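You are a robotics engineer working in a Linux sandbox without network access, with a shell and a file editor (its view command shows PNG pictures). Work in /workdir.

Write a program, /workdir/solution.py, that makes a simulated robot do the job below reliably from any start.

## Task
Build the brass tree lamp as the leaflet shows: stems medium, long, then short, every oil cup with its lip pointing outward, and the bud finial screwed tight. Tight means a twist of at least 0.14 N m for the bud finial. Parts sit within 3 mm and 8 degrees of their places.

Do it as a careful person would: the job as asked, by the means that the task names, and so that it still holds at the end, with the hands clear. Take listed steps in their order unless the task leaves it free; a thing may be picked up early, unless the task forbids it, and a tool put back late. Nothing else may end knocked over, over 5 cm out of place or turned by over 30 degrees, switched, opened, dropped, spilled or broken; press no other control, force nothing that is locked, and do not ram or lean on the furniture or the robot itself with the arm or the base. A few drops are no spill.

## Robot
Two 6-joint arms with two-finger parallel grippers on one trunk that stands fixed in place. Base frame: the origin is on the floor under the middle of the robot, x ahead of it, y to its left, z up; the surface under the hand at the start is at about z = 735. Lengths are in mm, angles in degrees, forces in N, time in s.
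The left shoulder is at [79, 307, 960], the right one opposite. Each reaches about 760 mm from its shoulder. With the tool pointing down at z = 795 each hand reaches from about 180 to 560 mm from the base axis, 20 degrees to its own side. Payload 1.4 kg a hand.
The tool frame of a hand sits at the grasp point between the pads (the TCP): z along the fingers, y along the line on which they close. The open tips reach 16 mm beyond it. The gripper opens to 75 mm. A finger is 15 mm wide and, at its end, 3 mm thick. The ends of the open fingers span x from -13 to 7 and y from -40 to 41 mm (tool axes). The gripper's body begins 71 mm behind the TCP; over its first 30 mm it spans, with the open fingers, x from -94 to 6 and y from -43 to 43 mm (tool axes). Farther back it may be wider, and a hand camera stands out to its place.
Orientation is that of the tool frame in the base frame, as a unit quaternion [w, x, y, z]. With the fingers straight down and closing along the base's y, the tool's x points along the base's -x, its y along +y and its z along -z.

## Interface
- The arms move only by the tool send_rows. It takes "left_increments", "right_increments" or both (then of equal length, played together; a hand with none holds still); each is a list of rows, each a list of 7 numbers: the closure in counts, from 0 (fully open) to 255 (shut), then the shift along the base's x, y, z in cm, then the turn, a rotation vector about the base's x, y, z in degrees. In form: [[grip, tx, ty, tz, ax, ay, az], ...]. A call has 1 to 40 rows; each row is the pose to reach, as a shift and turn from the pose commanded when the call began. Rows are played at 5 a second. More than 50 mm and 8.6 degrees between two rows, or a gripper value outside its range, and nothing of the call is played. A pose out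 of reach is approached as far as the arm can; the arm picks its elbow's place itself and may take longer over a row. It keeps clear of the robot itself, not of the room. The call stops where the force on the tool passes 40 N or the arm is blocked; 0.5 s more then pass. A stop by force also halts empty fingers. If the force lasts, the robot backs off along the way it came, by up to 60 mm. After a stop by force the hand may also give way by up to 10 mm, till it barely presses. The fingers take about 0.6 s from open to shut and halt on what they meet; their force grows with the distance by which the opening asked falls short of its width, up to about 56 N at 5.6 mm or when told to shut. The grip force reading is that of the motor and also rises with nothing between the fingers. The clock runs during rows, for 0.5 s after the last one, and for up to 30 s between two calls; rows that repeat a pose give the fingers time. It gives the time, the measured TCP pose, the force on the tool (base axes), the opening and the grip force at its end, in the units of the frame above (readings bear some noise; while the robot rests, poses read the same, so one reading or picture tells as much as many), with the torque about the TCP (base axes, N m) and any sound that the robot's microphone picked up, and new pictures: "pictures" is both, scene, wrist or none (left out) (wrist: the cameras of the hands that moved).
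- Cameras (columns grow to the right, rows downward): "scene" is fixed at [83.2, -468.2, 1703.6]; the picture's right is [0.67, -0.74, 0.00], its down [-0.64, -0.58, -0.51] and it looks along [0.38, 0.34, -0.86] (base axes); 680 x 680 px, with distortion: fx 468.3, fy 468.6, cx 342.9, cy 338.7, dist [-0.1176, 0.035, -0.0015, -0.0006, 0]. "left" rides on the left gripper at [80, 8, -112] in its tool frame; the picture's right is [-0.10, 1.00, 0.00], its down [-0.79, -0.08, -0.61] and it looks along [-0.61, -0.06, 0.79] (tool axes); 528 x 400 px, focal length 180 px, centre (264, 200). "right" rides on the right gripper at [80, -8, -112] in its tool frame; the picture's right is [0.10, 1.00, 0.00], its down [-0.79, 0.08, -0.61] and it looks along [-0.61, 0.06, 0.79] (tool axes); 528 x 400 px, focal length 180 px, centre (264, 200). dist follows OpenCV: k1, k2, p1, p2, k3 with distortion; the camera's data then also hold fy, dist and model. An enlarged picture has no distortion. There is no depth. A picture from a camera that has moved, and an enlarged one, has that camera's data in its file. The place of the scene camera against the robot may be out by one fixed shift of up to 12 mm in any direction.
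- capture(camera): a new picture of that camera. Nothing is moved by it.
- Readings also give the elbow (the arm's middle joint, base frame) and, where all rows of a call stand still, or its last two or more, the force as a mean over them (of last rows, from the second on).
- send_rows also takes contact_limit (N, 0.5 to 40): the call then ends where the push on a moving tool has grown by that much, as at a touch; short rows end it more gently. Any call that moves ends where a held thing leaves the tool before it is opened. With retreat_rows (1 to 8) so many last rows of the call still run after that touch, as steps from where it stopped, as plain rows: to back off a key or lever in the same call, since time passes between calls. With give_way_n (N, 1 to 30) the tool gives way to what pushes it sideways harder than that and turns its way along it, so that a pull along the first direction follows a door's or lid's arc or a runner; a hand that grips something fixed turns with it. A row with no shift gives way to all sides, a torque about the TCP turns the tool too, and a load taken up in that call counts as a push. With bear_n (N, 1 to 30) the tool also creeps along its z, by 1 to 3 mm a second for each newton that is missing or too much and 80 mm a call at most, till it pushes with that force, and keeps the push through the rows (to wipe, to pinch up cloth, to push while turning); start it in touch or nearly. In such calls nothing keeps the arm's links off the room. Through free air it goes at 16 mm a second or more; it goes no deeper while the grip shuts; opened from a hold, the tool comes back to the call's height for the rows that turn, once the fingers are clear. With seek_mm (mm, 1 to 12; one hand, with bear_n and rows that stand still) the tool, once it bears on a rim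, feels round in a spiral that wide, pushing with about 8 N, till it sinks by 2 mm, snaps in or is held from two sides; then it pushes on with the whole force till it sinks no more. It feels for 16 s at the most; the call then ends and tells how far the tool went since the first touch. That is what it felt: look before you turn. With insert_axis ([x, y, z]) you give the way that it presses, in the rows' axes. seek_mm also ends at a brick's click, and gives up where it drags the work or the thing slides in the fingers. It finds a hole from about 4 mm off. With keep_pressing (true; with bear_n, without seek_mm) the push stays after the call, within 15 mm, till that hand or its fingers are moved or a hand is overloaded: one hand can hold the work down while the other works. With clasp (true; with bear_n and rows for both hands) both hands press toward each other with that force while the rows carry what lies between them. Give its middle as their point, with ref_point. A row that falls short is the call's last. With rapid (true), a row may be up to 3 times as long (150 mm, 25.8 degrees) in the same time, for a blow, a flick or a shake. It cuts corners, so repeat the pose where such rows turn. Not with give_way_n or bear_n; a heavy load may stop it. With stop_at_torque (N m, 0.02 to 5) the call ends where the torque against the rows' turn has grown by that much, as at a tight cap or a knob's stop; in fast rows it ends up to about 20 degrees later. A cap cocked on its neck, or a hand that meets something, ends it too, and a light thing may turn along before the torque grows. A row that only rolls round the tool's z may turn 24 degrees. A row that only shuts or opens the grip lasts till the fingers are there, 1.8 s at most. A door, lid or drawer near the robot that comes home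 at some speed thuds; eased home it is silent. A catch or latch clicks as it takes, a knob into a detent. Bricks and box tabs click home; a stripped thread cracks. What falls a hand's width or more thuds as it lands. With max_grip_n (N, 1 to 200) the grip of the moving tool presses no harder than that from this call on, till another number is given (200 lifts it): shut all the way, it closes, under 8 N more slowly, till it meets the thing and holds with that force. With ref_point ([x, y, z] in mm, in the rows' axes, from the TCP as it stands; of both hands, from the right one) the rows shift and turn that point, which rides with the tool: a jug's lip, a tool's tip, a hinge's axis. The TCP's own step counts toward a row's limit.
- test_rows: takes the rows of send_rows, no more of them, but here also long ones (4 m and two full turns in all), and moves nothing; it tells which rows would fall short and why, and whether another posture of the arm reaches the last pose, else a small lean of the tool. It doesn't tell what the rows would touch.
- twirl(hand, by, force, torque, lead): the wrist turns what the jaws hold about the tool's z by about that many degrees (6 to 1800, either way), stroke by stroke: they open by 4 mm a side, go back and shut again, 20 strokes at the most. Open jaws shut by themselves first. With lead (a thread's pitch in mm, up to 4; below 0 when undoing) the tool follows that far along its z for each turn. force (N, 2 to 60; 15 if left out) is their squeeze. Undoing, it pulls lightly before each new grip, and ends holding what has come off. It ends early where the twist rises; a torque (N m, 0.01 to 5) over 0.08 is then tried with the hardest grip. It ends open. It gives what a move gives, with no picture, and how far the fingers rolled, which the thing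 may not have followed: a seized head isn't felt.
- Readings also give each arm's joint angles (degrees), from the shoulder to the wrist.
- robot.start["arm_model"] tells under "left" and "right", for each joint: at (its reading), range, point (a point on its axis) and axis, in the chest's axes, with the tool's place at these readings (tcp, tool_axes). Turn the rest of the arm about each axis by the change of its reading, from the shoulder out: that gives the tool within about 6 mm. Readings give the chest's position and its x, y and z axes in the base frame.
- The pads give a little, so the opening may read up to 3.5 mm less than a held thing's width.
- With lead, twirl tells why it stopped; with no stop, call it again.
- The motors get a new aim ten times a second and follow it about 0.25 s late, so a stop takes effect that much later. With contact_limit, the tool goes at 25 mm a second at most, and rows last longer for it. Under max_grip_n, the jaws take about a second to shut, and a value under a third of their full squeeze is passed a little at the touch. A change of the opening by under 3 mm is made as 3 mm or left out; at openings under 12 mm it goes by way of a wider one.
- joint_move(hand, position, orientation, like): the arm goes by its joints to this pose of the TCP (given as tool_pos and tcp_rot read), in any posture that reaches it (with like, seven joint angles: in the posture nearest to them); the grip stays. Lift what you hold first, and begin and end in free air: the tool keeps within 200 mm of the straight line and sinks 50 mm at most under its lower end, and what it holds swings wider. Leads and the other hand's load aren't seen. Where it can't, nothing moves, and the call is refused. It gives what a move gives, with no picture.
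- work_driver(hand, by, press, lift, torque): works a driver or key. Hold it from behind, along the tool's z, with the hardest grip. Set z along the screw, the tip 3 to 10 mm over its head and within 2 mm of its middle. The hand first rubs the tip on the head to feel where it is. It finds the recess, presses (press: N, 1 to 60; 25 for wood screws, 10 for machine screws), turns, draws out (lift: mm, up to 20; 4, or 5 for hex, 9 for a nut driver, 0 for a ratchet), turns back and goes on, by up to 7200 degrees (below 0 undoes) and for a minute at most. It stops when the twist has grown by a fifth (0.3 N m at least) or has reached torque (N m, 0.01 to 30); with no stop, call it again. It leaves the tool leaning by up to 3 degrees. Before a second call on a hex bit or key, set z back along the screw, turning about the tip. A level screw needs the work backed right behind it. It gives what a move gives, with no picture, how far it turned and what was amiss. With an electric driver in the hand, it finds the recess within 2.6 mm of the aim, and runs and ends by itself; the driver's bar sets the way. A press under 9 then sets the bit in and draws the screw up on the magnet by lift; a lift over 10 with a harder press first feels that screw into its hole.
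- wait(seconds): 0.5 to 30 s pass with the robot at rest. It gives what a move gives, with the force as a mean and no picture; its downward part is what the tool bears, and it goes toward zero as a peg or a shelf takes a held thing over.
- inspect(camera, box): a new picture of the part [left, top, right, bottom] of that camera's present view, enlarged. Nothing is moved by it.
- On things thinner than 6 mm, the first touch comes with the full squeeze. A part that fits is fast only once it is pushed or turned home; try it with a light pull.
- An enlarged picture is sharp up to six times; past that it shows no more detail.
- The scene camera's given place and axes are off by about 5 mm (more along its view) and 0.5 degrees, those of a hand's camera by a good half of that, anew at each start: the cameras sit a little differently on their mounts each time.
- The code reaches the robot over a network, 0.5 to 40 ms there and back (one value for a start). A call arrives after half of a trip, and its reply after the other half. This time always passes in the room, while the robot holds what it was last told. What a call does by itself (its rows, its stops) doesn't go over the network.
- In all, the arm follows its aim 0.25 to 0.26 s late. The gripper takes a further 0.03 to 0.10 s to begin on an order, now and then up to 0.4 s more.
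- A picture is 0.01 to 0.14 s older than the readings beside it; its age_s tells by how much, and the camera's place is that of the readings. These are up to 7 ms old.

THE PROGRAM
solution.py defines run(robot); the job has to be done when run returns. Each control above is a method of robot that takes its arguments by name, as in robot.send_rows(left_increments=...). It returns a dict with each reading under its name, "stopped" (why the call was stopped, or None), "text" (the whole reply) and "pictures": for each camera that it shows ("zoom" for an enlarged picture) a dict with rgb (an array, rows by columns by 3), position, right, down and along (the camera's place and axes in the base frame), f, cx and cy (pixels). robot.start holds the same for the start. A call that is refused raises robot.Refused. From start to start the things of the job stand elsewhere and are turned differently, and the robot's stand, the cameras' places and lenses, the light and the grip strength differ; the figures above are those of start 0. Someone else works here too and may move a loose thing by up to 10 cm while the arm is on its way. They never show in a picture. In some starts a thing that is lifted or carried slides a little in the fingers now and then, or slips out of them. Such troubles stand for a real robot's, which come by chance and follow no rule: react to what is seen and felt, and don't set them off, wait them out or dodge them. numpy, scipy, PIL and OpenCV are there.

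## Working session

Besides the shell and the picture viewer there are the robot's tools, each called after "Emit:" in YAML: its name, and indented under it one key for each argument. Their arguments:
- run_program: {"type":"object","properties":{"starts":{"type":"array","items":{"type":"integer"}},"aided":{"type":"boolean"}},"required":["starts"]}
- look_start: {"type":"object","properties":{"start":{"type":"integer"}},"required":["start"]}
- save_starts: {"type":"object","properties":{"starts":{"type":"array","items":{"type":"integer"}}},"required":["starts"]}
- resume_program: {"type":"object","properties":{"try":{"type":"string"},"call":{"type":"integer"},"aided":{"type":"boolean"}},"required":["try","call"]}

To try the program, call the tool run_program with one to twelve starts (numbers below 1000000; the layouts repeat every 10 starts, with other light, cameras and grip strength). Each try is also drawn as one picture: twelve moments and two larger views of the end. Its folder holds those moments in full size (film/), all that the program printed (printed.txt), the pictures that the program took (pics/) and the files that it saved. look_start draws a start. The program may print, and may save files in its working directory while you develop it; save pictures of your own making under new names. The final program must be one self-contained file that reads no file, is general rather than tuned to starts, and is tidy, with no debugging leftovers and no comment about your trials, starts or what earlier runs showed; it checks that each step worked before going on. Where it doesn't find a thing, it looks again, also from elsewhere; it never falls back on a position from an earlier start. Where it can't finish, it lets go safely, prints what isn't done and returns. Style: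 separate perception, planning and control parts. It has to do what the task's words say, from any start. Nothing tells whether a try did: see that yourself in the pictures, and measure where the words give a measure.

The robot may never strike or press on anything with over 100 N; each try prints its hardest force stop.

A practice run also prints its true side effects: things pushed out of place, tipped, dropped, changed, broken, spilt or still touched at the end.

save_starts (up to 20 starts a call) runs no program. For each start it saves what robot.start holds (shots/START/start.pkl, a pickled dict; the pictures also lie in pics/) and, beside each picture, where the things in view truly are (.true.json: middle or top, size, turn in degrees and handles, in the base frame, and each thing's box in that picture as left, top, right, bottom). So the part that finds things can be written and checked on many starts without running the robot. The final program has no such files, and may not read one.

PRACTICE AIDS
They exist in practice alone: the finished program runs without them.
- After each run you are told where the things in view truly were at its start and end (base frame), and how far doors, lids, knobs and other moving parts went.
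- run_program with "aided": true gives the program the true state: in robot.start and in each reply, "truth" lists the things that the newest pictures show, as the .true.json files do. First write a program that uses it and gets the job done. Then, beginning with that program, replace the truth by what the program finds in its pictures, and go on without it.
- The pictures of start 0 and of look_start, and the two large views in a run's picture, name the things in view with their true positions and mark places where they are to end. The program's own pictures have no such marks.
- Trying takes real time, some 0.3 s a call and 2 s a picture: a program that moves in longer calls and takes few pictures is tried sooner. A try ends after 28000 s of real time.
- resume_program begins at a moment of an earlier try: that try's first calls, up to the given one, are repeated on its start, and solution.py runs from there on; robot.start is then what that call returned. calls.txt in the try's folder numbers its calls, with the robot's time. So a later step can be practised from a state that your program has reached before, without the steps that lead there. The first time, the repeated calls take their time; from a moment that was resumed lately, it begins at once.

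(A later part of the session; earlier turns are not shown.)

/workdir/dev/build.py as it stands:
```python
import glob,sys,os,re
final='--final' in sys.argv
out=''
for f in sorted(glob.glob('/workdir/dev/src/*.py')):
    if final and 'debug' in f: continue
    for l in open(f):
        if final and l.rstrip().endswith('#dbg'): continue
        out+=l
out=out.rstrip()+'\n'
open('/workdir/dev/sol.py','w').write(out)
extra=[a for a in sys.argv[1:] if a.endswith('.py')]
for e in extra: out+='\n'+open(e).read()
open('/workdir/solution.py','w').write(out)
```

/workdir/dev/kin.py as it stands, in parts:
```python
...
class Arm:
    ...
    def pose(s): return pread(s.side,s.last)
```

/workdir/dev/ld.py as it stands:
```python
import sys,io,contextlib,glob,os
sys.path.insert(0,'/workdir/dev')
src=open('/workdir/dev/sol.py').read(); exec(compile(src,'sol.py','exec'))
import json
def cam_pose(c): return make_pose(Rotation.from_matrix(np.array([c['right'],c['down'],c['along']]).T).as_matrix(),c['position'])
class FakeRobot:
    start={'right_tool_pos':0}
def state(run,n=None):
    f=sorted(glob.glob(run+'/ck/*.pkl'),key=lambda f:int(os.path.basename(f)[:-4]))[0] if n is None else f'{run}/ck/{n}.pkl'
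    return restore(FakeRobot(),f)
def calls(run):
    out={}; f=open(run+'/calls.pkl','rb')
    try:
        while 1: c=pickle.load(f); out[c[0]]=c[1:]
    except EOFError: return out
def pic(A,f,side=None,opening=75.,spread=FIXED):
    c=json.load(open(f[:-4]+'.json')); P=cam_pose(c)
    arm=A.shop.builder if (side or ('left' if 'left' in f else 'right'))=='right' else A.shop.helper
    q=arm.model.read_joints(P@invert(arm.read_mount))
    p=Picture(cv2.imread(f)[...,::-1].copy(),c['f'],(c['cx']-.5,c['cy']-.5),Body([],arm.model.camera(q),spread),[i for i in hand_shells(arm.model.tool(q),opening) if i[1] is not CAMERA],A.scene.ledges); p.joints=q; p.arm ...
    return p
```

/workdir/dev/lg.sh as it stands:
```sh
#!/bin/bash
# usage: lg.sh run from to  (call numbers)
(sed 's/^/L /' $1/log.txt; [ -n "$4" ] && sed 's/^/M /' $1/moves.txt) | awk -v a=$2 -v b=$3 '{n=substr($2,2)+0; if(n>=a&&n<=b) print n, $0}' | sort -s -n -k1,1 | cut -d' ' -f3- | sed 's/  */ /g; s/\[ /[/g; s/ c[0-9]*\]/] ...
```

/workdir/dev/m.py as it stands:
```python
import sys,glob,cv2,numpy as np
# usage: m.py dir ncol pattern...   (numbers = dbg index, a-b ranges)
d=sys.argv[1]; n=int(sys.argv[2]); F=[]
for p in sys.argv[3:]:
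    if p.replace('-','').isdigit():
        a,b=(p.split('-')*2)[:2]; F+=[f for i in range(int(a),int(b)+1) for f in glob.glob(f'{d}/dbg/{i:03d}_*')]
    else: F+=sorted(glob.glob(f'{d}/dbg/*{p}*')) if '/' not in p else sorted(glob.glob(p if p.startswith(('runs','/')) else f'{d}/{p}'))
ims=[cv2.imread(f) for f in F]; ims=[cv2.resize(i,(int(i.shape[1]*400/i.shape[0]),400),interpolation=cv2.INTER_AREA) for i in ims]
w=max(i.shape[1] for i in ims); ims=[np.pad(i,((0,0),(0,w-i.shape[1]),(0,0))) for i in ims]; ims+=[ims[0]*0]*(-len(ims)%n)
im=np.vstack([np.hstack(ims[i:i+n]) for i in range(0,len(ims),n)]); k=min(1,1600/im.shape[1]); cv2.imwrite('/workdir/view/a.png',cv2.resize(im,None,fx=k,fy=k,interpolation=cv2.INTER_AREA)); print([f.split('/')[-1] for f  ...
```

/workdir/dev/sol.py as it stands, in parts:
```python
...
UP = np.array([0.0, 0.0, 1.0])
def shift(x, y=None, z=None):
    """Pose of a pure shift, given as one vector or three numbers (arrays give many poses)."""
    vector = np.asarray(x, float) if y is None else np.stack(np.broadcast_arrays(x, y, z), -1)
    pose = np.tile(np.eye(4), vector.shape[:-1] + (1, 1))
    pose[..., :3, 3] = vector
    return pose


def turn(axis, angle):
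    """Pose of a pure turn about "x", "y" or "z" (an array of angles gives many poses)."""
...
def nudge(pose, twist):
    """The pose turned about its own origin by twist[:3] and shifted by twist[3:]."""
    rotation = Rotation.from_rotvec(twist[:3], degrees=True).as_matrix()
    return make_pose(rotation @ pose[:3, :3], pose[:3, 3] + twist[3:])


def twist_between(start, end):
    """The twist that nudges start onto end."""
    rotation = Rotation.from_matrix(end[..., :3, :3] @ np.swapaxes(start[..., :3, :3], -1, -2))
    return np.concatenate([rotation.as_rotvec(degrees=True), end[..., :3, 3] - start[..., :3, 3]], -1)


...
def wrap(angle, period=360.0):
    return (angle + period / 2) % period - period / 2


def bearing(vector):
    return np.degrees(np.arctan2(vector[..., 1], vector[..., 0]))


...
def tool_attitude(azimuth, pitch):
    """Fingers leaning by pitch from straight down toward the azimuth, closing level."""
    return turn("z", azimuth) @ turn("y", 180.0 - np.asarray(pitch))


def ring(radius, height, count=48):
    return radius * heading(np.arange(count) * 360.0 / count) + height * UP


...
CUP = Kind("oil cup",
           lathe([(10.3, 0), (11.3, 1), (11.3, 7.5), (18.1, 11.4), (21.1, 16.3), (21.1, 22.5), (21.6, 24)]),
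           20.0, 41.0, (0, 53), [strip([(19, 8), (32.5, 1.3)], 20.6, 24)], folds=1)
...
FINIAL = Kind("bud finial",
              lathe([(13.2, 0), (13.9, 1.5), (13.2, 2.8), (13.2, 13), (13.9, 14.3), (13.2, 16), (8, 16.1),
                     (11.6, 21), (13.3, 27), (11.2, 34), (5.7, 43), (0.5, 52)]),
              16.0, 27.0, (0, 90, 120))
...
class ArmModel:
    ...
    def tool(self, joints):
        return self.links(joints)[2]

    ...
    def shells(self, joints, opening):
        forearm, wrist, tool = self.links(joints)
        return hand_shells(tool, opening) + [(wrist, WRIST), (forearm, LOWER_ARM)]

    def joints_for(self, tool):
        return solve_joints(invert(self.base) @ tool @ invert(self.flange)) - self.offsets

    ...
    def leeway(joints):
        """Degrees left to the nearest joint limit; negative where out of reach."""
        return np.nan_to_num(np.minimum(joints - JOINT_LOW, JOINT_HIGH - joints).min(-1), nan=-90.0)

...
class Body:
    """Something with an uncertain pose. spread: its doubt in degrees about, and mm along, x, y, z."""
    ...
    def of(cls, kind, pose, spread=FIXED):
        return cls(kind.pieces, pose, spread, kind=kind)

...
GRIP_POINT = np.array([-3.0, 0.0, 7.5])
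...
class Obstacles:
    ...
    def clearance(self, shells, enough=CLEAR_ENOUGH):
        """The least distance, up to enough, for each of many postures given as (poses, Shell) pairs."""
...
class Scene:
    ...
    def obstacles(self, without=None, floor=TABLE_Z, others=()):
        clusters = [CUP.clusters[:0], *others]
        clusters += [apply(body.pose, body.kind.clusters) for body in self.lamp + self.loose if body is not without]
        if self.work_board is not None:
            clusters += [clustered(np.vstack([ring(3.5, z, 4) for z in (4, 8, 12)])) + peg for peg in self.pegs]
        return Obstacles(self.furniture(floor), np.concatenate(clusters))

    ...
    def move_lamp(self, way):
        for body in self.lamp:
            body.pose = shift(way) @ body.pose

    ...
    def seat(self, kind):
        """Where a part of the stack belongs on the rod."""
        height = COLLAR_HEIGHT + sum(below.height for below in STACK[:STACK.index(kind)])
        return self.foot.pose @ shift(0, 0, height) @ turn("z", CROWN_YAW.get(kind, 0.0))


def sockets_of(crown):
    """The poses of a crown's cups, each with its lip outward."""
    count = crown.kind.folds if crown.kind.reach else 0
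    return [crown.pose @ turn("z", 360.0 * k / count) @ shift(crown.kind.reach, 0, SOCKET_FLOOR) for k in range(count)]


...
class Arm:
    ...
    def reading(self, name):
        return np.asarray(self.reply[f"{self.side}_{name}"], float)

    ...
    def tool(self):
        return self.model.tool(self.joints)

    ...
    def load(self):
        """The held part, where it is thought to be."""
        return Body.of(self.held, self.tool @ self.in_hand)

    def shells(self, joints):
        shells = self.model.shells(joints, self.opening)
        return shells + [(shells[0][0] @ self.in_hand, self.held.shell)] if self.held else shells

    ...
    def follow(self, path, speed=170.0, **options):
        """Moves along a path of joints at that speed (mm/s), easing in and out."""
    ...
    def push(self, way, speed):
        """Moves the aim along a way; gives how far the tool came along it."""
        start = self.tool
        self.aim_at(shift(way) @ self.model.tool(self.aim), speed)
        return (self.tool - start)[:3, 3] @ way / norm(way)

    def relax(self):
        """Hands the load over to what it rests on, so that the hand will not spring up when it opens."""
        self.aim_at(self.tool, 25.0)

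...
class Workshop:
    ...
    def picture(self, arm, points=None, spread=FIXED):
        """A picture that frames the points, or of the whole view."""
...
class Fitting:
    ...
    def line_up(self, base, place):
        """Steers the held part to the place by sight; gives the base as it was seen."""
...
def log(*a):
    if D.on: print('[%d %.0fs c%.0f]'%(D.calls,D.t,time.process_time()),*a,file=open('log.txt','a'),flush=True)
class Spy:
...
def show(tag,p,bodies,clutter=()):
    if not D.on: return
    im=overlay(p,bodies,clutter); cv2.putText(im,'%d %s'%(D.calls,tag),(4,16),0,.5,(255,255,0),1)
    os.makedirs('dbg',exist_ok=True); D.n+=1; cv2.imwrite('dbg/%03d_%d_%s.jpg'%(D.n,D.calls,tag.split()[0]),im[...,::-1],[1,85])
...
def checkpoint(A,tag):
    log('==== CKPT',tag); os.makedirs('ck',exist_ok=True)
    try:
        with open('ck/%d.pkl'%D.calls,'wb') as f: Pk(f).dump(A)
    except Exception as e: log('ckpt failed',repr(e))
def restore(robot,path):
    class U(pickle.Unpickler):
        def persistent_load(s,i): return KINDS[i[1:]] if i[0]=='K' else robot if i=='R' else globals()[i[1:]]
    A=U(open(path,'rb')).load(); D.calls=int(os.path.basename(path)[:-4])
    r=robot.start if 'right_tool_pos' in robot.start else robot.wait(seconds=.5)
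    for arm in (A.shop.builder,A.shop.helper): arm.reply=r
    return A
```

```bash
cd /workdir; SKIP=zzz dev/lg.sh runs/012_start0 143 158 m; SKIP=zzz dev/lg.sh runs/012_start0 177 184 m;  ls runs/012_start0/dbg | awk -F_ '$2>=64 && $2<=72 || $2>=143 && $2<=155'| tr '\n' ' '
```

```text
[143 219s] r 2 lag [-0.46 2.11 0.13 -6.09 -0.59 -6.98] F [1.5 1.3 -2.] M [-0.03 0.03 0.] w 36.0 q [8. -4. 115. 16. 9. 9.] 
[144 222s] inserted 25.8 of 24.0
[144 222s] entered F [1. 1. -1.6] M [0.02 0.07 0.04] lag [-0.31 2.1 0.34 -6.56 -0.08 -6.72]
[144 222s] r 9 lag [-0.31 2.1 0.34 -6.56 -0.08 -6.72] F [1. 1. -1.6] M [0.02 0.07 0.04] w 36.0 q [8. -3. 120. 10. 9. 9.] 
[146 226s] low F [0.1 -0.6 -0.3] M [0. 0.06 0.05] lag [-0.24 2.35 0.24 -6.48 0.54 -6.71]
[146 226s] r 18 lag [-0.24 2.35 0.24 -6.48 0.54 -6.71] F [0.1 -0.6 -0.3] M [0. 0.06 0.05] w 36.0 q [8. 20. 140. -32. 9. 10.] 
[148 228s] r 6 lag [-0.37 0.42 -0.21 -1.05 -0.27 0.58] F [-9.4 -0.2 10.3] M [-0.04 0.03 -0.03] w 36.0 q [8. 23. 140. -38. 10. 10.] 
[149 229s] seated F [-3.9 -0.7 3.5] M [0.04 -0.05 0.07] lag [-0.2 0.01 -0.11 0.1 0.5 0.7]
[149 229s] r 2 lag [-0.2 0.01 -0.11 0.1 0.5 0.7] F [-3.9 -0.7 3.5] M [0.04 -0.05 0.07] w 36.0 q [9. 23. 140. -38. 10. 10.] 
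[151 230s] r 2 lag [-0.04 0.26 0.11 -0.4 0.7 -0.5] F [-0.2 -0.5 2.] M [0.01 -0.01 0.01] w 51.9 q [9. 23. 140. -37. 10. 10.] 
[152 232s] r 5 lag [0.16 -0.31 0.21 0.8 0.74 0.11] F [2.9 -1. -2.6] M [-0.04 -0.06 0.03] w 51.9 q [11. 7. 150. -32. 12. 11.] 
[154 232s] CHECK medium stem 0.71 0.69 [0.78 3.48 1.82 -1.26 0.54 -1.53]
[154 232s] ==== CKPT fitting the four-armed crown
[154 232s] behind short stem 2.2744769351589427 2.2744769351589427
[154 232s] behind long stem 2.8525417490522784 2.8525417490522784
[154 232s] behind three-armed crown 2.990764140939417 2.990764140939417
[154 232s] behind bud finial 20.97707927266573 21.85568280854264
[154 232s] MOVE four-armed crown(525,133 t0) r c14 a=57 wp=57 az=84 -> goal
[155 237s] l 19 lag [-0.01 0.03 -0.07 0.37 -1.19 -0.15] F [0.2 0.3 -0.8] M [0.01 -0.01 -0.01] w 75.1 q [15. -15. 95. 65. -0. -0.] 
[156 242s] r 21 lag [-0.11 0.1 -0.01 0.38 0.27 1.85] F [-6.4 -4. 0.1] M [-0.01 -0.01 -0.08] w 40.9 q [34. 63. 52. 22. -42. -32.] 
[157 242s] fit learn_posture [0. 0.82 0.] [-0.41 0.12 -1. -1.65 -0.3 -0.88]
[158 242s] look four-armed crown 0.97 [-0.06 -0.04 0.4 -2.94 4.44 1.77]
[178 269s] low F [-0.6 -0.4 -1.7] M [0. 0.09 0.] lag [-0.37 3.64 0.16 -10.57 -0.07 -11.95]
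[178 269s] r 14 lag [-0.37 3.64 0.16 -10.57 -0.07 -11.95] F [-0.6 -0.4 -1.7] M [0. 0.09 0.] w 25.5 q [6. 12. 136. -21. 4. 5.] 
[180 271s] r 6 lag [-0.17 2.87 0.26 -9.1 0.02 -7.6] F [-7.1 0.2 4.5] M [0.11 0.07 0.] w 25.5 q [6. 15. 137. -26. 4. 5.] 
[181 273s] seated F [-4.2 0.5 1.9] M [0. -0.15 -0.01] lag [-0.05 0.25 0.11 -0.2 1.2 0.]
[181 273s] r 4 lag [-0.05 0.25 0.11 -0.2 1.2 0.] F [-4.2 0.5 1.9] M [0. -0.15 -0.01] w 25.5 q [6. 15. 137. -25. 4. 5.] 
[183 274s] r 2 lag [-0. 0.25 0.26 -0.3 1.5 0.1] F [-0.8 0.4 -0.5] M [0. 0.02 -0.03] w 41.5 q [6. 15. 137. -25. 4. 5.] 
[184 276s] r 5 lag [-0.04 -0.18 0.1 0.98 1.38 1.07] F [2.1 0.7 -0.7] M [0.01 -0.05 0.] w 41.5 q [8. -2. 145. -17. 5. 6.] 
036_64_look_at.jpg 037_66_look_at.jpg 038_71_look_in_hand.jpg 039_71_look_in_hand.jpg 040_71_look_in_hand.jpg 041_71_look_in_hand.jpg 042_71_look_in_hand.jpg 043_71_look_in_hand.jpg 073_145_entered.jpg 074_147_low.jpg 075_150_seated.jpg 076_154_sight.jpg 077_154_sight.jpg 
```

```bash
cd /workdir; W=150 SKIP="fit learn\|sight\|line up\|entered\|seated\|down F\|low F" dev/lg.sh runs/012_start0 260 560 | grep -v "in hand oil cup 0.[789]\|look oil cup 0.[89]\|gripped"
```

```text
[266 371s] STOPPED row 8 (left hand): the held thing left the tool; the commanded pose is now the measured one
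[266 371s] SETBACK the oil cup slipped out of the fingers
[266 371s] ==== CKPT filling the four-armed crown with cups
[272 375s] found oil cup [516.36 74.57 758.59] tilt 0 yaw 62 match 0.69
[272 375s] MOVE oil cup(516,75 t0) r c14 a=45 wp=45 az=62 -> (400,80 t0)
[276 394s] look oil cup 0.41 [0.04 -0.12 17.07 -0.79 -7.63 -11.26]
[276 394s] SETBACK the oil cup is not where it was
[276 394s] ==== CKPT filling the four-armed crown with cups
[283 405s] found oil cup [514.87 67.96 756.48] tilt 0 yaw 65 match 0.78
[283 405s] MOVE oil cup(496,273 t0) l c15 a=-16 wp=16 az=68 -> (304,-4 t0)
[305 438s] MOVE oil cup(303,-4 t0) r c5 a=16 wp=16 az=50 -> goal
[309 446s] look oil cup 0.78 [0.26 -0.19 0.23 0.55 -0.88 -0.25]
[311 448s] look oil cup 0.74 [0.03 0.04 -0.17 0.02 -0.69 -0.27]
[316 455s] in hand oil cup 0.62 [-0.26 0.53 0. 0.87 -0.01 -1.04] width 42.3
[330 474s] inserted 11.3 of 13.0
[337 478s] CHECK cup 0.87 0.92 [-0.89 -0.77 0.57 -0.9 0.04 1.97] crown [0.26 -0.02 0.14 5.07 4.28 0.05]
[337 478s] ==== CKPT filling the four-armed crown with cups
[337 478s] MOVE oil cup(498,354 t0) l c14 a=-16 wp=16 az=-82 -> (400,152 t0)
[359 507s] MOVE oil cup(400,150 t0) r c4 a=24 wp=24 az=39 -> goal
[381 538s] inserted 13.9 of 13.0
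[388 542s] CHECK cup 0.79 0.93 [-0.95 -1.05 0.84 2.77 -2.13 0.83] crown [-0.66 -0.04 -0.65 4. 3.19 1.04]
[388 542s] ==== CKPT filling the four-armed crown with cups
[388 542s] MOVE oil cup(395,339 t0) l c14 a=16 wp=16 az=10 -> (304,-4 t0)
[411 571s] look oil cup 0.68 [-0.44 -0.08 -0.85 -2.37 -3.37 3.59]
[411 571s] MOVE oil cup(302,-7 t0) r c4 a=39 wp=39 az=69 -> goal
[417 582s] look oil cup 0.76 [0.27 0.11 0.22 1.38 -1.47 -0.94]
[433 605s] inserted 14.8 of 13.0
[440 609s] CHECK cup 0.87 0.94 [-0.5 -0.97 -2.13 1.01 0.4 1.39] crown [0.03 -0.06 0.36 3.89 -0.45 -0.33]
[440 609s] ==== CKPT fitting the long stem
[440 609s] MOVE long stem(635,-524 t89) r c19 a=-45 wp=45 az=-3 -> (340,-28 t0)
[443 612s] look long stem 0.77 [-0.21 -3.64 0.76 -0.38 0.85 -1.47]
[443 612s] SETBACK the long stem needs another grasp
[443 612s] ==== CKPT fitting the long stem
[443 612s] MOVE long stem(634,-523 t93) r c26 a=-51 wp=42 az=-3 -> (340,-28 t0)
[446 614s] look long stem 0.78 [-0.02 -0.49 -0.06 0.33 0.64 -0.03]
[448 616s] look long stem 0.71 [0.17 3.51 0. -3.55 0.03 2.51]
[453 623s] in hand long stem 0.80 [-0.28 -0.53 -0.35 -1.02 0.19 -2.11] width 31.9
[459 638s] in hand long stem 0.72 [0.03 -0.35 0.04 -0.72 -0.07 0.92] width 31.9
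[466 644s] look long stem 0.59 [0.1 0.05 -0. 0.55 2.03 -1.59]
[466 644s] MOVE long stem(341,-26 t0) r c3 a=54 wp=54 az=45 -> goal
[469 649s] look long stem 0.89 [-0.07 0.3 0. 2.34 -0.73 1.38]
[471 651s] look long stem 0.86 [0.08 0.25 -0. 0.35 0.3 -0.65]
[476 658s] in hand long stem 0.88 [0.09 -1.62 -0.12 0.91 -0.11 -2.45] width 30.4
[478 662s] in hand long stem 0.91 [-0.07 1.31 0.1 0.46 0.11 -0.35] width 30.4
[487 672s] inserted 25.0 of 24.0
[497 680s] CHECK long stem 0.92 0.90 [0.18 -0.13 -0.62 0.6 0.71 -2.76]
[497 680s] ==== CKPT fitting the three-armed crown
[497 680s] MOVE three-armed crown(420,-494 t0) r c9 a=24 wp=24 az=-3 -> goal
[500 684s] look three-armed crown 0.82 [-0.14 0.16 0.39 -1.67 0.86 -0.03]
[502 685s] look three-armed crown 0.90 [-0.08 0.27 -0.13 -0.6 -0.18 -0.56]
[507 692s] in hand three-armed crown 0.92 [-0.02 0.28 0.14 1.04 0.32 -1.27] width 26.4
[509 696s] in hand three-armed crown 0.89 [-0.26 -0.19 0.05 -0.11 -0.39 0.25] width 26.4
[518 704s] inserted 27.1 of 24.0
[528 712s] CHECK three-armed crown 0.91 0.85 [-0.36 -0.1 -0.27 0.59 0.37 -1.35]
[528 712s] ==== CKPT filling the three-armed crown with cups
[528 712s] MOVE oil cup(515,68 t0) r c9 a=32 wp=32 az=65 -> goal
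[532 722s] look oil cup 0.49 [0.11 -0.03 3.07 2.22 -1.29 -9.75]
[532 722s] SETBACK the oil cup is not where it was
[532 722s] ==== CKPT filling the three-armed crown with cups
[539 734s] found oil cup [515. 67.9 756.5] tilt 0 yaw 65 match 0.79
[539 734s] MOVE oil cup(515,68 t0) r c10 a=32 wp=32 az=35 -> goal
[543 748s] look oil cup 0.45 [-0.04 -0. -6.24 0.56 -0.5 -9.41]
[543 748s] SETBACK the oil cup is not where it was
[543 748s] Traceback (most recent call last):
```

```bash
cd /workdir; W=150 SKIP="fit learn\|sight\|line up\|entered\|seated\|down F\|low F" dev/lg.sh runs/012_start3 60 560 | grep -v "look oil cup 0.[89]\|gripped\|found.*match 0.9\|behind"; W=150 SKIP="fit learn\|sight\|entered\|seated\|down F\|low F" dev/lg.sh runs/012_start1 60 560 | grep "MOVE\|SETB\|finial\|CHECK"
```

```text
[61 102s] found bud finial [564.51 -220.69 772.68] tilt 0 yaw -3 match 0.86
[61 102s] ==== CKPT fitting the medium stem
[61 102s] MOVE medium stem(615,-316 t0) r c41 a=45 wp=45 az=-48 -> (388,-88 t0)
[64 109s] look medium stem 0.85 [0.02 -0.18 0. 1.41 1.95 -2.89]
[66 111s] look medium stem 0.83 [0.05 -0.03 0. 0.08 0.41 -1.63]
[71 118s] in hand medium stem 0.74 [-0.04 -1.67 0.03 -0.13 0.07 -0.22] width 37.7
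[76 124s] in hand medium stem 0.71 [0.35 1.84 -0.33 0.78 0.06 0.41] width 37.7
[83 130s] look medium stem 0.89 [0.23 0.29 -0. 1.03 0.93 0.24]
[83 130s] MOVE medium stem(389,-87 t0) r c19 a=24 wp=24 az=35 -> (388,128 t0)
[86 132s] look medium stem 0.94 [0.17 0.13 -0. -0.68 0.31 0.54]
[88 134s] look medium stem 0.89 [0.13 0. -0. -0.41 -1.46 -0.11]
[92 140s] STOPPED row 7 (right hand): the held thing left the tool; the commanded pose is now the measured one
[93 140s] in hand medium stem 0.00 [-1.2 -0.62 0.54 7.04 -1.7 4.45] width 27.8
[95 145s] SETBACK the medium stem slipped out of the fingers
[95 145s] ==== CKPT fitting the medium stem
[101 150s] found medium stem [343.66 -70.87 757.78] tilt 74 yaw 149 match 0.86
[101 150s] MOVE medium stem(344,-71 t74) r c5 a=66 wp=8 az=-208 -> goal
[104 154s] look medium stem 0.95 [0.08 0.19 -0.07 -0.06 4.45 -2.3]
[106 156s] look medium stem 0.86 [0.58 1.09 0.04 0.55 -0.63 -1.1]
[111 163s] in hand medium stem 0.85 [0.01 -1.21 -0.01 -1.14 -0.02 -0.67] width 37.7
[113 168s] in hand medium stem 0.82 [-0.21 1.63 0.43 1.51 0.09 -1.54] width 37.7
[125 180s] inserted 24.9 of 24.0
[135 190s] CHECK medium stem 0.85 0.86 [-0.03 -2.57 1.83 4.33 -0.32 -0.08]
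[135 190s] ==== CKPT fitting the four-armed crown
[136 191s] MOVE bud finial(565,-221 t0) r c13 a=45 wp=45 az=7 -> (388,-88 t0)
[140 202s] look bud finial 0.77 [0.4 0.02 0. -1.11 1.31 -0.63]
[142 203s] look bud finial 0.77 [0.06 0.04 0. -1.05 -0.14 -0.61]
[147 210s] in hand bud finial 0.79 [0.2 -1.12 -0.2 -0.18 -0.13 -0.06] width 26.6
[152 215s] in hand bud finial 0.74 [-0.01 0.06 0.01 -0.62 0.2 0.82] width 26.6
[159 221s] look bud finial 0.71 [0.16 0.16 -0. 8.08 6.41 2.56]
[159 221s] MOVE four-armed crown(506,98 t0) r c13 a=57 wp=57 az=86 -> goal
[162 224s] look four-armed crown 0.97 [1.21 0.35 0.51 1.09 -4.05 0.8]
[164 226s] look four-armed crown 0.96 [0.27 0.08 0.18 -0.76 -1.61 0.12]
[169 232s] in hand four-armed crown 0.89 [0.16 0.06 0.29 0.01 0.17 -0.91] width 26.3
[171 237s] in hand four-armed crown 0.88 [0.05 -0.08 0.07 -0.1 0.23 0.05] width 26.3
[180 248s] inserted 25.6 of 24.0
[190 258s] CHECK four-armed crown 0.93 0.93 [-0.15 -0.3 -1.32 0.65 -0.19 -1.84]
[190 258s] ==== CKPT filling the four-armed crown with cups
[190 258s] MOVE oil cup(381,66 t0) r c6 a=8 wp=8 az=-215 -> goal
[201 278s] in hand oil cup 0.66 [-2.13 3.87 -1.31 0.21 -0.11 -2.24] width 42.2
[203 286s] in hand oil cup 0.65 [0.51 0.69 -0.75 1.58 -0.65 -1.92] width 42.2
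[215 301s] inserted 13.6 of 13.0
[222 305s] CHECK cup 0.91 0.96 [-0.7 -0.23 -2.55 0.45 -0.48 1.78] crown [-0.25 -0.04 -0.06 0.29 5.93 -0.42]
[222 305s] ==== CKPT filling the four-armed crown with cups
[222 305s] MOVE oil cup(459,213 t0) r c14 a=51 wp=51 az=89 -> goal
[228 322s] look oil cup 0.76 [-0.23 -0.01 0.18 -0.03 -2.27 -0.77]
[233 329s] in hand oil cup 0.67 [-0.63 -3.24 -0.15 -0.65 0.39 -1.42] width 42.2
[235 333s] in hand oil cup 0.74 [0.12 2.46 0.13 0.3 -0.22 -0.32] width 41.4
[247 345s] inserted 13.8 of 13.0
[254 349s] CHECK cup 0.88 0.90 [0.22 -0.11 -0.19 0.67 1.49 1.49] crown [0.4 -0.04 0.91 -2.27 3.84 0.22]
[254 349s] ==== CKPT filling the four-armed crown with cups
[254 349s] MOVE oil cup(543,233 t0) l c13 a=32 wp=32 az=-31 -> (280,-4 t0)
[263 362s] STOPPED row 5 (left hand): the held thing left the tool; the commanded pose is now the measured one
[264 362s] in hand oil cup 0.18 [-0.07 0.47 1.98 4.49 1.84 1.77] width 29.6
[265 366s] SETBACK the oil cup slipped out of the fingers
[265 366s] ==== CKPT filling the four-armed crown with cups
[271 373s] found oil cup [542.04 235.34 759.91] tilt 0 yaw -28 match 0.84
[271 373s] MOVE oil cup(542,235 t0) l c13 a=32 wp=32 az=-28 -> (280,-4 t0)
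[281 391s] in hand oil cup 0.90 [0.11 0.45 -0.14 0.27 0.02 -1.39] width 40.3
[286 397s] in hand oil cup 0.91 [0.43 0.25 0.92 -0.21 0.13 0.5] width 40.3
[293 404s] MOVE oil cup(284,-15 t1) r c4 a=24 wp=23 az=-260 -> goal
[304 420s] in hand oil cup 0.92 [-0.28 -0.23 0.35 0.33 -0.08 -0.05] width 40.3
[306 426s] in hand oil cup 0.86 [0.56 1.45 0.69 2.17 -0.08 1.22] width 40.3
[315 437s] inserted 13.0 of 13.0
[322 441s] CHECK cup 0.83 0.95 [-0.21 -1.46 -0.01 0.8 -1.42 1.76] crown [0.07 -0.3 -0.19 3.64 1.78 -0.98]
[322 441s] ==== CKPT filling the four-armed crown with cups
[322 441s] MOVE oil cup(360,323 t0) r c9 a=57 wp=57 az=38 -> goal
[326 455s] look oil cup 0.60 [0.73 0.91 -76.53 -6.01 -6. 9.78]
[326 455s] SETBACK the oil cup needs another grasp
[326 455s] ==== CKPT filling the four-armed crown with cups
[326 455s] MOVE oil cup(354,317 t1) l c14 a=-8 wp=9 az=-68 -> (388,56 t0)
[330 466s] SETBACK the oil cup needs another grasp
[330 466s] ==== CKPT filling the four-armed crown with cups
[330 466s] MOVE oil cup(359,324 t1) r c8 a=57 wp=57 az=39 -> goal
[334 478s] look oil cup 0.59 [0.32 2.02 -79.09 -4.01 -5.98 8.17]
[334 478s] SETBACK the oil cup needs another grasp
[334 478s] ==== CKPT filling the four-armed crown with cups
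[334 478s] MOVE oil cup(355,317 t2) l c14 a=-8 wp=10 az=-70 -> (388,56 t0)
[338 490s] look oil cup 0.77 [0.37 -2. 78.34 4.16 6.15 -7.84]
[338 490s] SETBACK the oil cup needs another grasp
[338 490s] ==== CKPT filling the four-armed crown with cups
[338 490s] MOVE oil cup(359,324 t1) r c8 a=57 wp=57 az=38 -> goal
[342 502s] look oil cup 0.78 [-0.01 -0.05 1.97 -5.07 -6.5 6.61]
[344 504s] look oil cup 0.69 [0.11 0.07 3.1 -3.98 -4.55 1.34]
[349 511s] in hand oil cup 0.56 [5.5 0.73 -3.86 3.26 -3.86 -3.89] width 40.7
[351 516s] in hand oil cup 0.59 [-1.68 0.33 -1.96 0.47 1.82 -0.3] width 40.7
[366 529s] inserted 9.0 of 13.0
[381 537s] inserted 8.5 of 13.0
[390 542s] inserted 8.9 of 13.0
[392 544s] SETBACK the oil cup does not go into its place
[392 544s] Traceback (most recent call last):
[61 105s] found bud finial [587.58 -141.87 758.83] tilt 90 yaw -23 match 0.85
[61 105s] MOVE medium stem(625,-260 t0) r c38 a=45 wp=45 az=8 -> (328,-16 t0)
[83 139s] MOVE medium stem(329,-12 t0) r c30 a=54 wp=54 az=55 -> goal
[114 173s] CHECK medium stem 0.90 0.81 [-0.1 2.05 2.34 -0.78 0.58 -1.53]
[115 174s] behind bud finial 3.434228448033666 16.069361433361415
[115 174s] MOVE bud finial(588,-142 t90) r c20 a=-39 wp=52 az=60 -> (304,-604 t0)
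[118 182s] look bud finial 0.65 [0.71 -0.41 0.1 -3.76 3.92 1.02]
[120 184s] look bud finial 0.76 [-5.57 3.19 -0.1 -0.94 0.54 0.7]
[123 189s] gripped bud finial width 26.3 of 27.0 [0.14 -0.02 -0.24 0.29 0.28 0.65]
[125 191s] in hand bud finial 0.54 [-1.31 1.21 -1.06 -0.35 -0.01 0.72] width 26.3
[130 201s] in hand bud finial 0.69 [-0.78 0.11 -0.61 -0.37 0.48 0.88] width 26.3
[137 207s] look bud finial 0.43 [0.01 0.05 0. 1.02 0.33 -3.54]
[137 207s] SETBACK the bud finial is not where it was
[143 213s] found bud finial [305.91 -606.26 760.96] tilt 0 yaw 3 match 0.93
[143 213s] behind bud finial 1.5218607844751406 1.5218607844751406
[143 213s] MOVE four-armed crown(498,243 t0) r c16 a=57 wp=57 az=75 -> goal
[175 259s] CHECK four-armed crown 0.94 0.96 [-0.18 -0.39 0.36 0.53 0.1 -1.92]
[175 259s] MOVE long stem(514,-315 t0) r c3 a=54 wp=54 az=-16 -> goal
[209 293s] CHECK long stem 0.94 0.96 [-0.29 0.23 0.56 0.41 0.19 -2.76]
[209 293s] MOVE three-armed crown(389,-380 t0) r c9 a=24 wp=24 az=-57 -> goal
[241 331s] CHECK three-armed crown 0.93 0.80 [-0.96 0.19 -0.17 -0.09 0.59 0.43]
[241 331s] MOVE short stem(556,-460 t93) r c8 a=74 wp=19 az=-268 -> goal
[272 362s] CHECK short stem 0.92 0.90 [0.17 0.53 -1.52 0.95 0.54 0.1]
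[272 362s] ==== CKPT fitting the bud finial
[272 362s] MOVE bud finial(306,-606 t0) r c7 a=45 wp=45 az=-57 -> goal
[275 366s] look bud finial 0.78 [-0.13 0.19 -0. -0.48 0.59 0.5]
[277 368s] look bud finial 0.73 [0.13 -0.22 0. -0.01 0.28 -1.09]
[280 373s] gripped bud finial width 26.3 of 27.0 [-0.09 0.13 -0.18 0.37 -0.67 -0.68]
[282 375s] in hand bud finial 0.85 [-0.03 -0.71 0.03 0.69 -0.11 -0.67] width 26.3
[285 383s] in hand bud finial 0.89 [0.03 0.48 -0.03 0.54 -0.01 -0.86] width 26.3
[293 391s] ==== CKPT finial over rod
```

```bash
cd /workdir; f(){ ls runs/012_start$1/dbg/*_$2_* | head -1; }; python3 dev/m.py runs/012_start0 4 $(f 0 212) $(f 0 276) $(f 0 532) $(f 0 543) $(f 3 326) $(f 3 342) $(f 3 344) $(f 3 349) $(f 3 367) $(f 1 137) $(f 0 466) $(f 0 154)
```

```text
['101_212_look_at.jpg', '144_276_look_at.jpg', '274_532_look_at.jpg', '285_543_look_at.jpg', '174_326_look_at.jpg', '192_342_look_at.jpg', '195_344_look_at.jpg', '201_349_look_in_hand.jpg', '221_367_entered.jpg', '075_137_look_at.jpg', '239_466_look_at.jpg', '076_154_sight.jpg']
```

View /workdir/view/a.png

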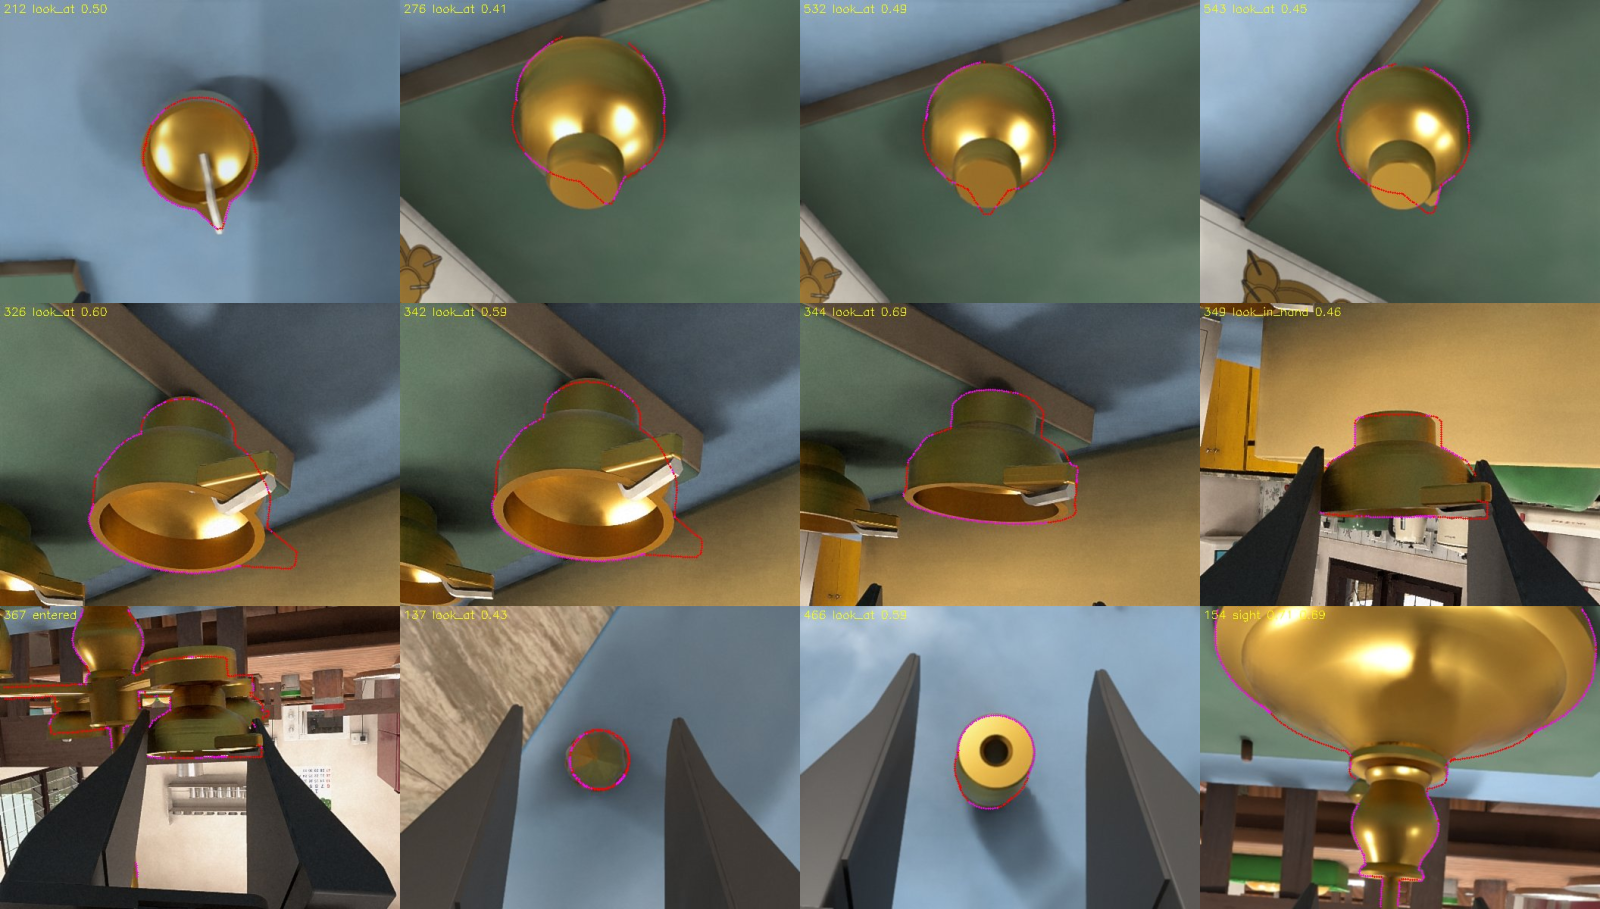

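```bash
cd /workdir
cd dev; cat > q1.py <<'E'
from ld import *
A=state('/workdir/runs/012_start1',293); sc=A.scene; arm=A.builder; m=arm.model
sc.fitted+= [Body.of(CUP,s) for c in list(sc.fitted) for s in sockets_of(c)]
print('foot',sc.foot.pose[:3,3],'inhand',arm.in_hand[:3,3])
for fy in (-160,-210,-260,-310):
    sc.move_lamp(np.array([0,fy-sc.foot.pose[1,3],0])); ob=sc.obstacles(); o=[]
    for a in (-45,-32,-20,8,14,20,26,32,39,45,54):
        az=np.arange(-180,180,5.)+(180 if a<0 else 0); r=[]
        T=shift(0,0,16)@sc.seat(FINIAL)@tool_attitude(az,np.full(len(az),a))@shift(-GRIP_POINT)
        q=m.joints_for(T); q2=m.joints_for(shift(0,0,14)@T); ok=np.minimum(m.leeway(q),m.leeway(q2))>3
        if ok.any():
            c=ob.clearance(m.shells(q[ok],36.)); d=np.abs(np.diff(q[ok],axis=0)).mean(0)/5
            o.append('a%d: %d..%d c%.0f'%(a,az[ok].min(),az[ok].max(),c.min())+(str(d.round(2)) if fy==-260 else ''))
    print(fy,*o,sep=' | ')
E
python3 q1.py
```

```text
foot [ 476.24 -158.08  747.  ] inhand [ 9.33  0.15 16.6 ]
-160 | a-45: 120..275 c10 | a-32: 125..275 c8 | a-20: 125..270 c8 | a14: -25..60 c6 | a20: -45..80 c6 | a26: -50..85 c5 | a32: -55..90 c5 | a39: -55..90 c4 | a45: -55..90 c5 | a54: -55..90 c5
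-210 | a-45: 115..270 c10 | a-32: 115..270 c8 | a-20: 115..265 c8 | a14: -45..65 c6 | a20: -55..80 c6 | a26: -60..85 c5 | a32: -60..85 c5 | a39: -65..85 c4 | a45: -65..85 c5 | a54: -60..85 c5
-260 | a-45: 105..265 c10[0.77 0.8  1.18 1.27 1.65 5.29] | a-32: 105..265 c8[0.63 0.64 0.94 0.87 1.16 5.15] | a-20: 110..260 c8[0.59 0.47 0.67 0.54 0.88 6.06] | a14: -55..65 c6[0.01 0.05 0.08 0.15 0.2  0.99] | a20: -65..75 c6[0.04 0.12 0.19 0.27 0.27 1.02] | a26: -70..80 c5[0.07 0.19 0.3  0.39 0.34 1.06] | a32: -70..80 c5[0.1  0.25 0.38 0.49 0.42 1.09] | a39: -70..80 c4[0.14 0.33 0.47 0.62 0.52 1.12] | a45: -70..80 c5[0.17 0.38 0.55 0.74 0.6  1.16] | a54: -70..80 c5[0.21 0.47 0.67 0.94 0.72 1.22]
-310 | a-45: 100..255 c10 | a-32: 100..255 c8 | a-20: 100..255 c8 | a14: -60..60 c6 | a20: -70..70 c6 | a26: -75..70 c5 | a32: -75..75 c5 | a39: -75..75 c4 | a45: -75..75 c5 | a54: -75..75 c5
```

```bash
cd /workdir; cat > dev/x3.py <<'E'
def orbit(arm,pt,angle,sink=0,speed=60,**o):
    t0=arm.tool; droop=twist_between(arm.model.tool(arm.aim),t0); s=np.linspace(0,1,int(abs(angle)/3)+2)
    T=shift(0.,0.,-sink*s)@shift(pt)@turn('z',angle*s)@shift(-pt)@t0
    return arm.follow(arm.model.joints_for(np.array([nudge(t,-droop) for t in T])),speed,**o)
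def st(A,tag,pics=True):
    b=A.builder; log(tag,'load',b.load.pose[:3,3]-A.scene.foot.pose[:3,3] if b.held else '','az %.1f'%(bearing(b.tool[:3,1])-90),'lag',b.lag,'F',b.reading('contact_force'),'M',b.reading('moment'),'w %.1f'%b.opening,b.reply.get('sound',''))
    if pics: show(tag,A.shop.picture(A.shop.helper,ring(30,0,8)+A.scene.foot.pose[:3,3]+[0,0,240]),[])
def run(robot):
    A=restore(Spy(robot),'/workdir/runs/012_start1/ck/293.pkl'); b=A.builder; f=A.fitting; sc=A.scene
    try:
        st(A,'start'); az=bearing(b.tool[:3,1])-90
        orbit(b,b.load.pose[:3,3],wrap(75-az)); seen=f.line_up(sc.foot,A.place); st(A,'lined')
        for i in range(7):
            w=b.push(-3*UP,15); st(A,'push %.1f'%w,i%2==0)
            if i>2 and w<1.2: break
        checkpoint(A,'touch')
        pt=b.load.pose[:3,3]
        for i in range(4): orbit(b,pt,-30,0.15); st(A,'cw',i==3)
        for i in range(3): w=b.push(2*UP,15); st(A,'lift %.1f'%w,i==2)
        checkpoint(A,'lifted')
    except Exception:
        import traceback; log(traceback.format_exc())
E
python3 dev/build.py dev/x3.py; tail -3 runs/012_start1/calls.txt
```

```text
291 389.6 s inspect
292 389.7 s inspect
293 390.7 s send_rows
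```

Emit:
resume_program:
  try: "012_start1"
  call: 293
  aided: true

```text
start 1: the program ran to its end; ended at 409 s after 27 calls; force stops 0; side effects: gl finial is still touched; picture: runs/013_start1/film.png
truly, at the start (base frame, mm): medium lamp stem middle [626.0, -260.0, 757.0], turned 176.0 degrees; four-armed crown middle [499.0, 242.0, 759.0], turned -90.0 degrees; brass oil cup middle [396.0, 462.0, 760.0], turned 60.0 degrees; brass oil cup middle [467.0, 468.0, 760.0], turned 100.0 degrees; brass oil cup middle [541.0, 463.0, 760.0], turned 110.0 degrees; brass oil cup middle [378.0, 207.0, 760.0], turned 30.0 degrees; long lamp stem middle [516.0, -315.0, 777.0], turned 2.0 degrees; three-armed crown middle [405.0, -378.0, 759.0], turned -77.0 degrees; brass oil cup middle [381.0, 315.0, 760.0], turned 158.0 degrees; brass oil cup middle [378.0, 381.0, 760.0], turned 0.0 degrees; brass oil cup middle [542.0, 374.0, 760.0], turned -30.0 degrees; short lamp stem middle [558.0, -461.0, 751.0], turned -176.0 degrees; bud finial middle [588.0, -143.0, 760.0], turned -126.0 degrees; lamp foot middle [478.0, -160.0, 863.0], turned -90.0 degrees; washing basket middle [420.0, 655.0, 780.0], turned 0.0 degrees; green school t-shirt middle [423.0, 661.0, 769.0], its own corners (two of the hem, then the upper outer ends) [[436.0, 628.0, 745.0], [440.0, 654.0, 740.0], [508.0, 719.0, 740.0], [321.0, 634.0, 740.0]], the middle of its top edge [405.0, 705.0, 741.0], 22% lying open
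truly, at the end (base frame, mm): medium lamp stem middle [479.0, -159.0, 809.0], turned 155.0 degrees; four-armed crown middle [479.0, -160.0, 843.0], turned -179.0 degrees; brass oil cup middle [396.0, 462.0, 760.0], turned 60.0 degrees; brass oil cup middle [467.0, 468.0, 760.0], turned 100.0 degrees; brass oil cup middle [541.0, 463.0, 760.0], turned 110.0 degrees; brass oil cup middle [378.0, 207.0, 760.0], turned 30.0 degrees; long lamp stem middle [479.0, -160.0, 885.0], turned 37.0 degrees; three-armed crown middle [472.0, -147.0, 927.0], turned 30.0 degrees; brass oil cup middle [381.0, 315.0, 760.0], turned 158.0 degrees; brass oil cup middle [378.0, 381.0, 760.0], turned 0.0 degrees; brass oil cup middle [542.0, 374.0, 760.0], turned -30.0 degrees; short lamp stem middle [479.0, -160.0, 953.0], turned 78.0 degrees; bud finial middle [479.0, -160.0, 1001.0], turned 72.0 degrees; lamp foot middle [479.0, -160.0, 863.0], turned -90.0 degrees; lamp work board middle [488.0, -230.0, 747.0], turned -90.0 degrees
```

```bash
cd /workdir; W=200 SKIP="sight" dev/lg.sh runs/013_start1 0 999;  python3 dev/m.py runs/013_start1 3 start lined push cw lift; tail -1 runs/013_start1/printed.txt
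```

```text
[293 391s] start load [-0.2 -1.14 244.31] az 25.4 lag [-0.56 1.61 -0.2 -3.39 -0.82 -5.5] F [2. -0.3 -0.6] M [0.01 0.07 -0.03] w 26.3 
[297 393s] line up [-0.25 1.07 -0. -0.35 0.13 -4.5] base [-0.1 -0.19 -0.18 2.66 -1.2 -0.01]
[300 394s] line up [-0.18 0.8 -0. -0.39 0.19 0.14] base [-0.09 -0.11 -0.2 2.05 -0.42 -0.14]
[301 395s] lined load [1.09 -0.21 242.17] az 74.9 lag [-0.48 0.33 -0.39 -1.59 -1.32 -3.61] F [3.5 0.2 0.] M [-0.01 0.03 0.01] w 26.3 
[303 396s] push 2.7 load [1.19 0.08 239.47] az 74.9 lag [-0.48 0.33 -0.39 -1.49 -1.03 -3.31] F [-1.7 0.1 -2.1] M [-0.04 0. 0.01] w 26.3 
[305 397s] push 3.4 load [1.05 -0.44 236.07] az 74.9 lag [-0.55 0.41 -0.36 -1.6 -1.53 -3.71] F [1.4 0.1 -1.5] M [0. 0.05 -0.02] w 26.3 
[306 398s] push 2.0 load [0.75 -0.25 234.07] az 74.9 lag [-0.55 0.41 -0.36 -1.9 -1.34 -2.71] F [0.1 -0.6 -1.3] M [-0.04 0.02 -0.03] w 26.3 
[308 399s] push 2.7 load [2.03 -0.33 231.38] az 74.8 lag [-0.47 0.21 -0.53 -0.7 -1.44 -2.42] F [0.2 -0.6 -0.1] M [-0.06 0.01 -0.02] w 26.3 
[309 400s] push 3.2 load [2.15 0.62 228.18] az 74.8 lag [-0.29 0.15 -0.46 -0.6 -0.55 -2.62] F [2.3 1.1 -2.7] M [0.01 0.27 -0.05] w 26.6 
[311 401s] push 0.9 load [2.06 1.74 227.3] az 75.3 lag [0.02 0.28 -0.02 -0.61 0.44 -0.52] F [-4. 0.7 -1.2] M [-0.03 -0.12 -0.05] w 26.3 
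[311 401s] ==== CKPT touch
[312 402s] cw load [2.27 1.81 227.44] az 45.7 lag [0.36 0.19 0.38 -0.41 0.36 -0.25] F [-0.1 -0.3 4.1] M [-0.1 0. 0.03] w 26.3 
[313 404s] cw load [2.02 1.29 227.5] az 15.4 lag [0.07 0.09 0.07 -0.69 0.09 -0.06] F [-0.4 -0.4 4.7] M [0.11 0.15 0.03] w 26.3 
[314 405s] cw load [1.2 0.52 227.21] az -14.5 lag [0.05 0.14 0.21 -1.28 -0.76 -0.19] F [-2.9 -2.4 -0.1] M [0.02 0.03 0.01] w 26.3 
[315 406s] cw load [0.97 0.62 227.1] az -26.4 lag [-0.03 -0.03 18.47 -2.25 -2.46 0.67] F [-2.8 -2.5 -0.1] M [0.08 -0.04 0.03] w 26.3 
[317 407s] lift 0.1 load [0.87 0.79 227.21] az -26.6 lag [-0.11 -0.05 18.3 -2.36 -2.24 -1.23] F [-0.5 -0.4 2.8] M [0.15 0.03 0.02] w 26.3 
[318 408s] lift 0.2 load [0.95 0.44 227.46] az -26.7 lag [-0.3 -0.36 18.16 -2.36 -2.52 -3.03] F [1.6 1.4 1.6] M [0.04 0.09 -0.02] w 26.3 
[319 409s] lift -0.0 load [0.98 0.44 227.47] az -26.7 lag [-0.34 -0.46 18.17 -2.37 -2.5 -5.03] F [2.2 0.5 0.9] M [0.03 0.09 -0.03] w 26.3 
[320 409s] ==== CKPT lifted
['001_294_start.jpg', '006_302_lined.jpg', '007_304_push.jpg', '008_307_push.jpg', '009_310_push.jpg', '010_316_cw.jpg', '011_320_lift.jpg']
```

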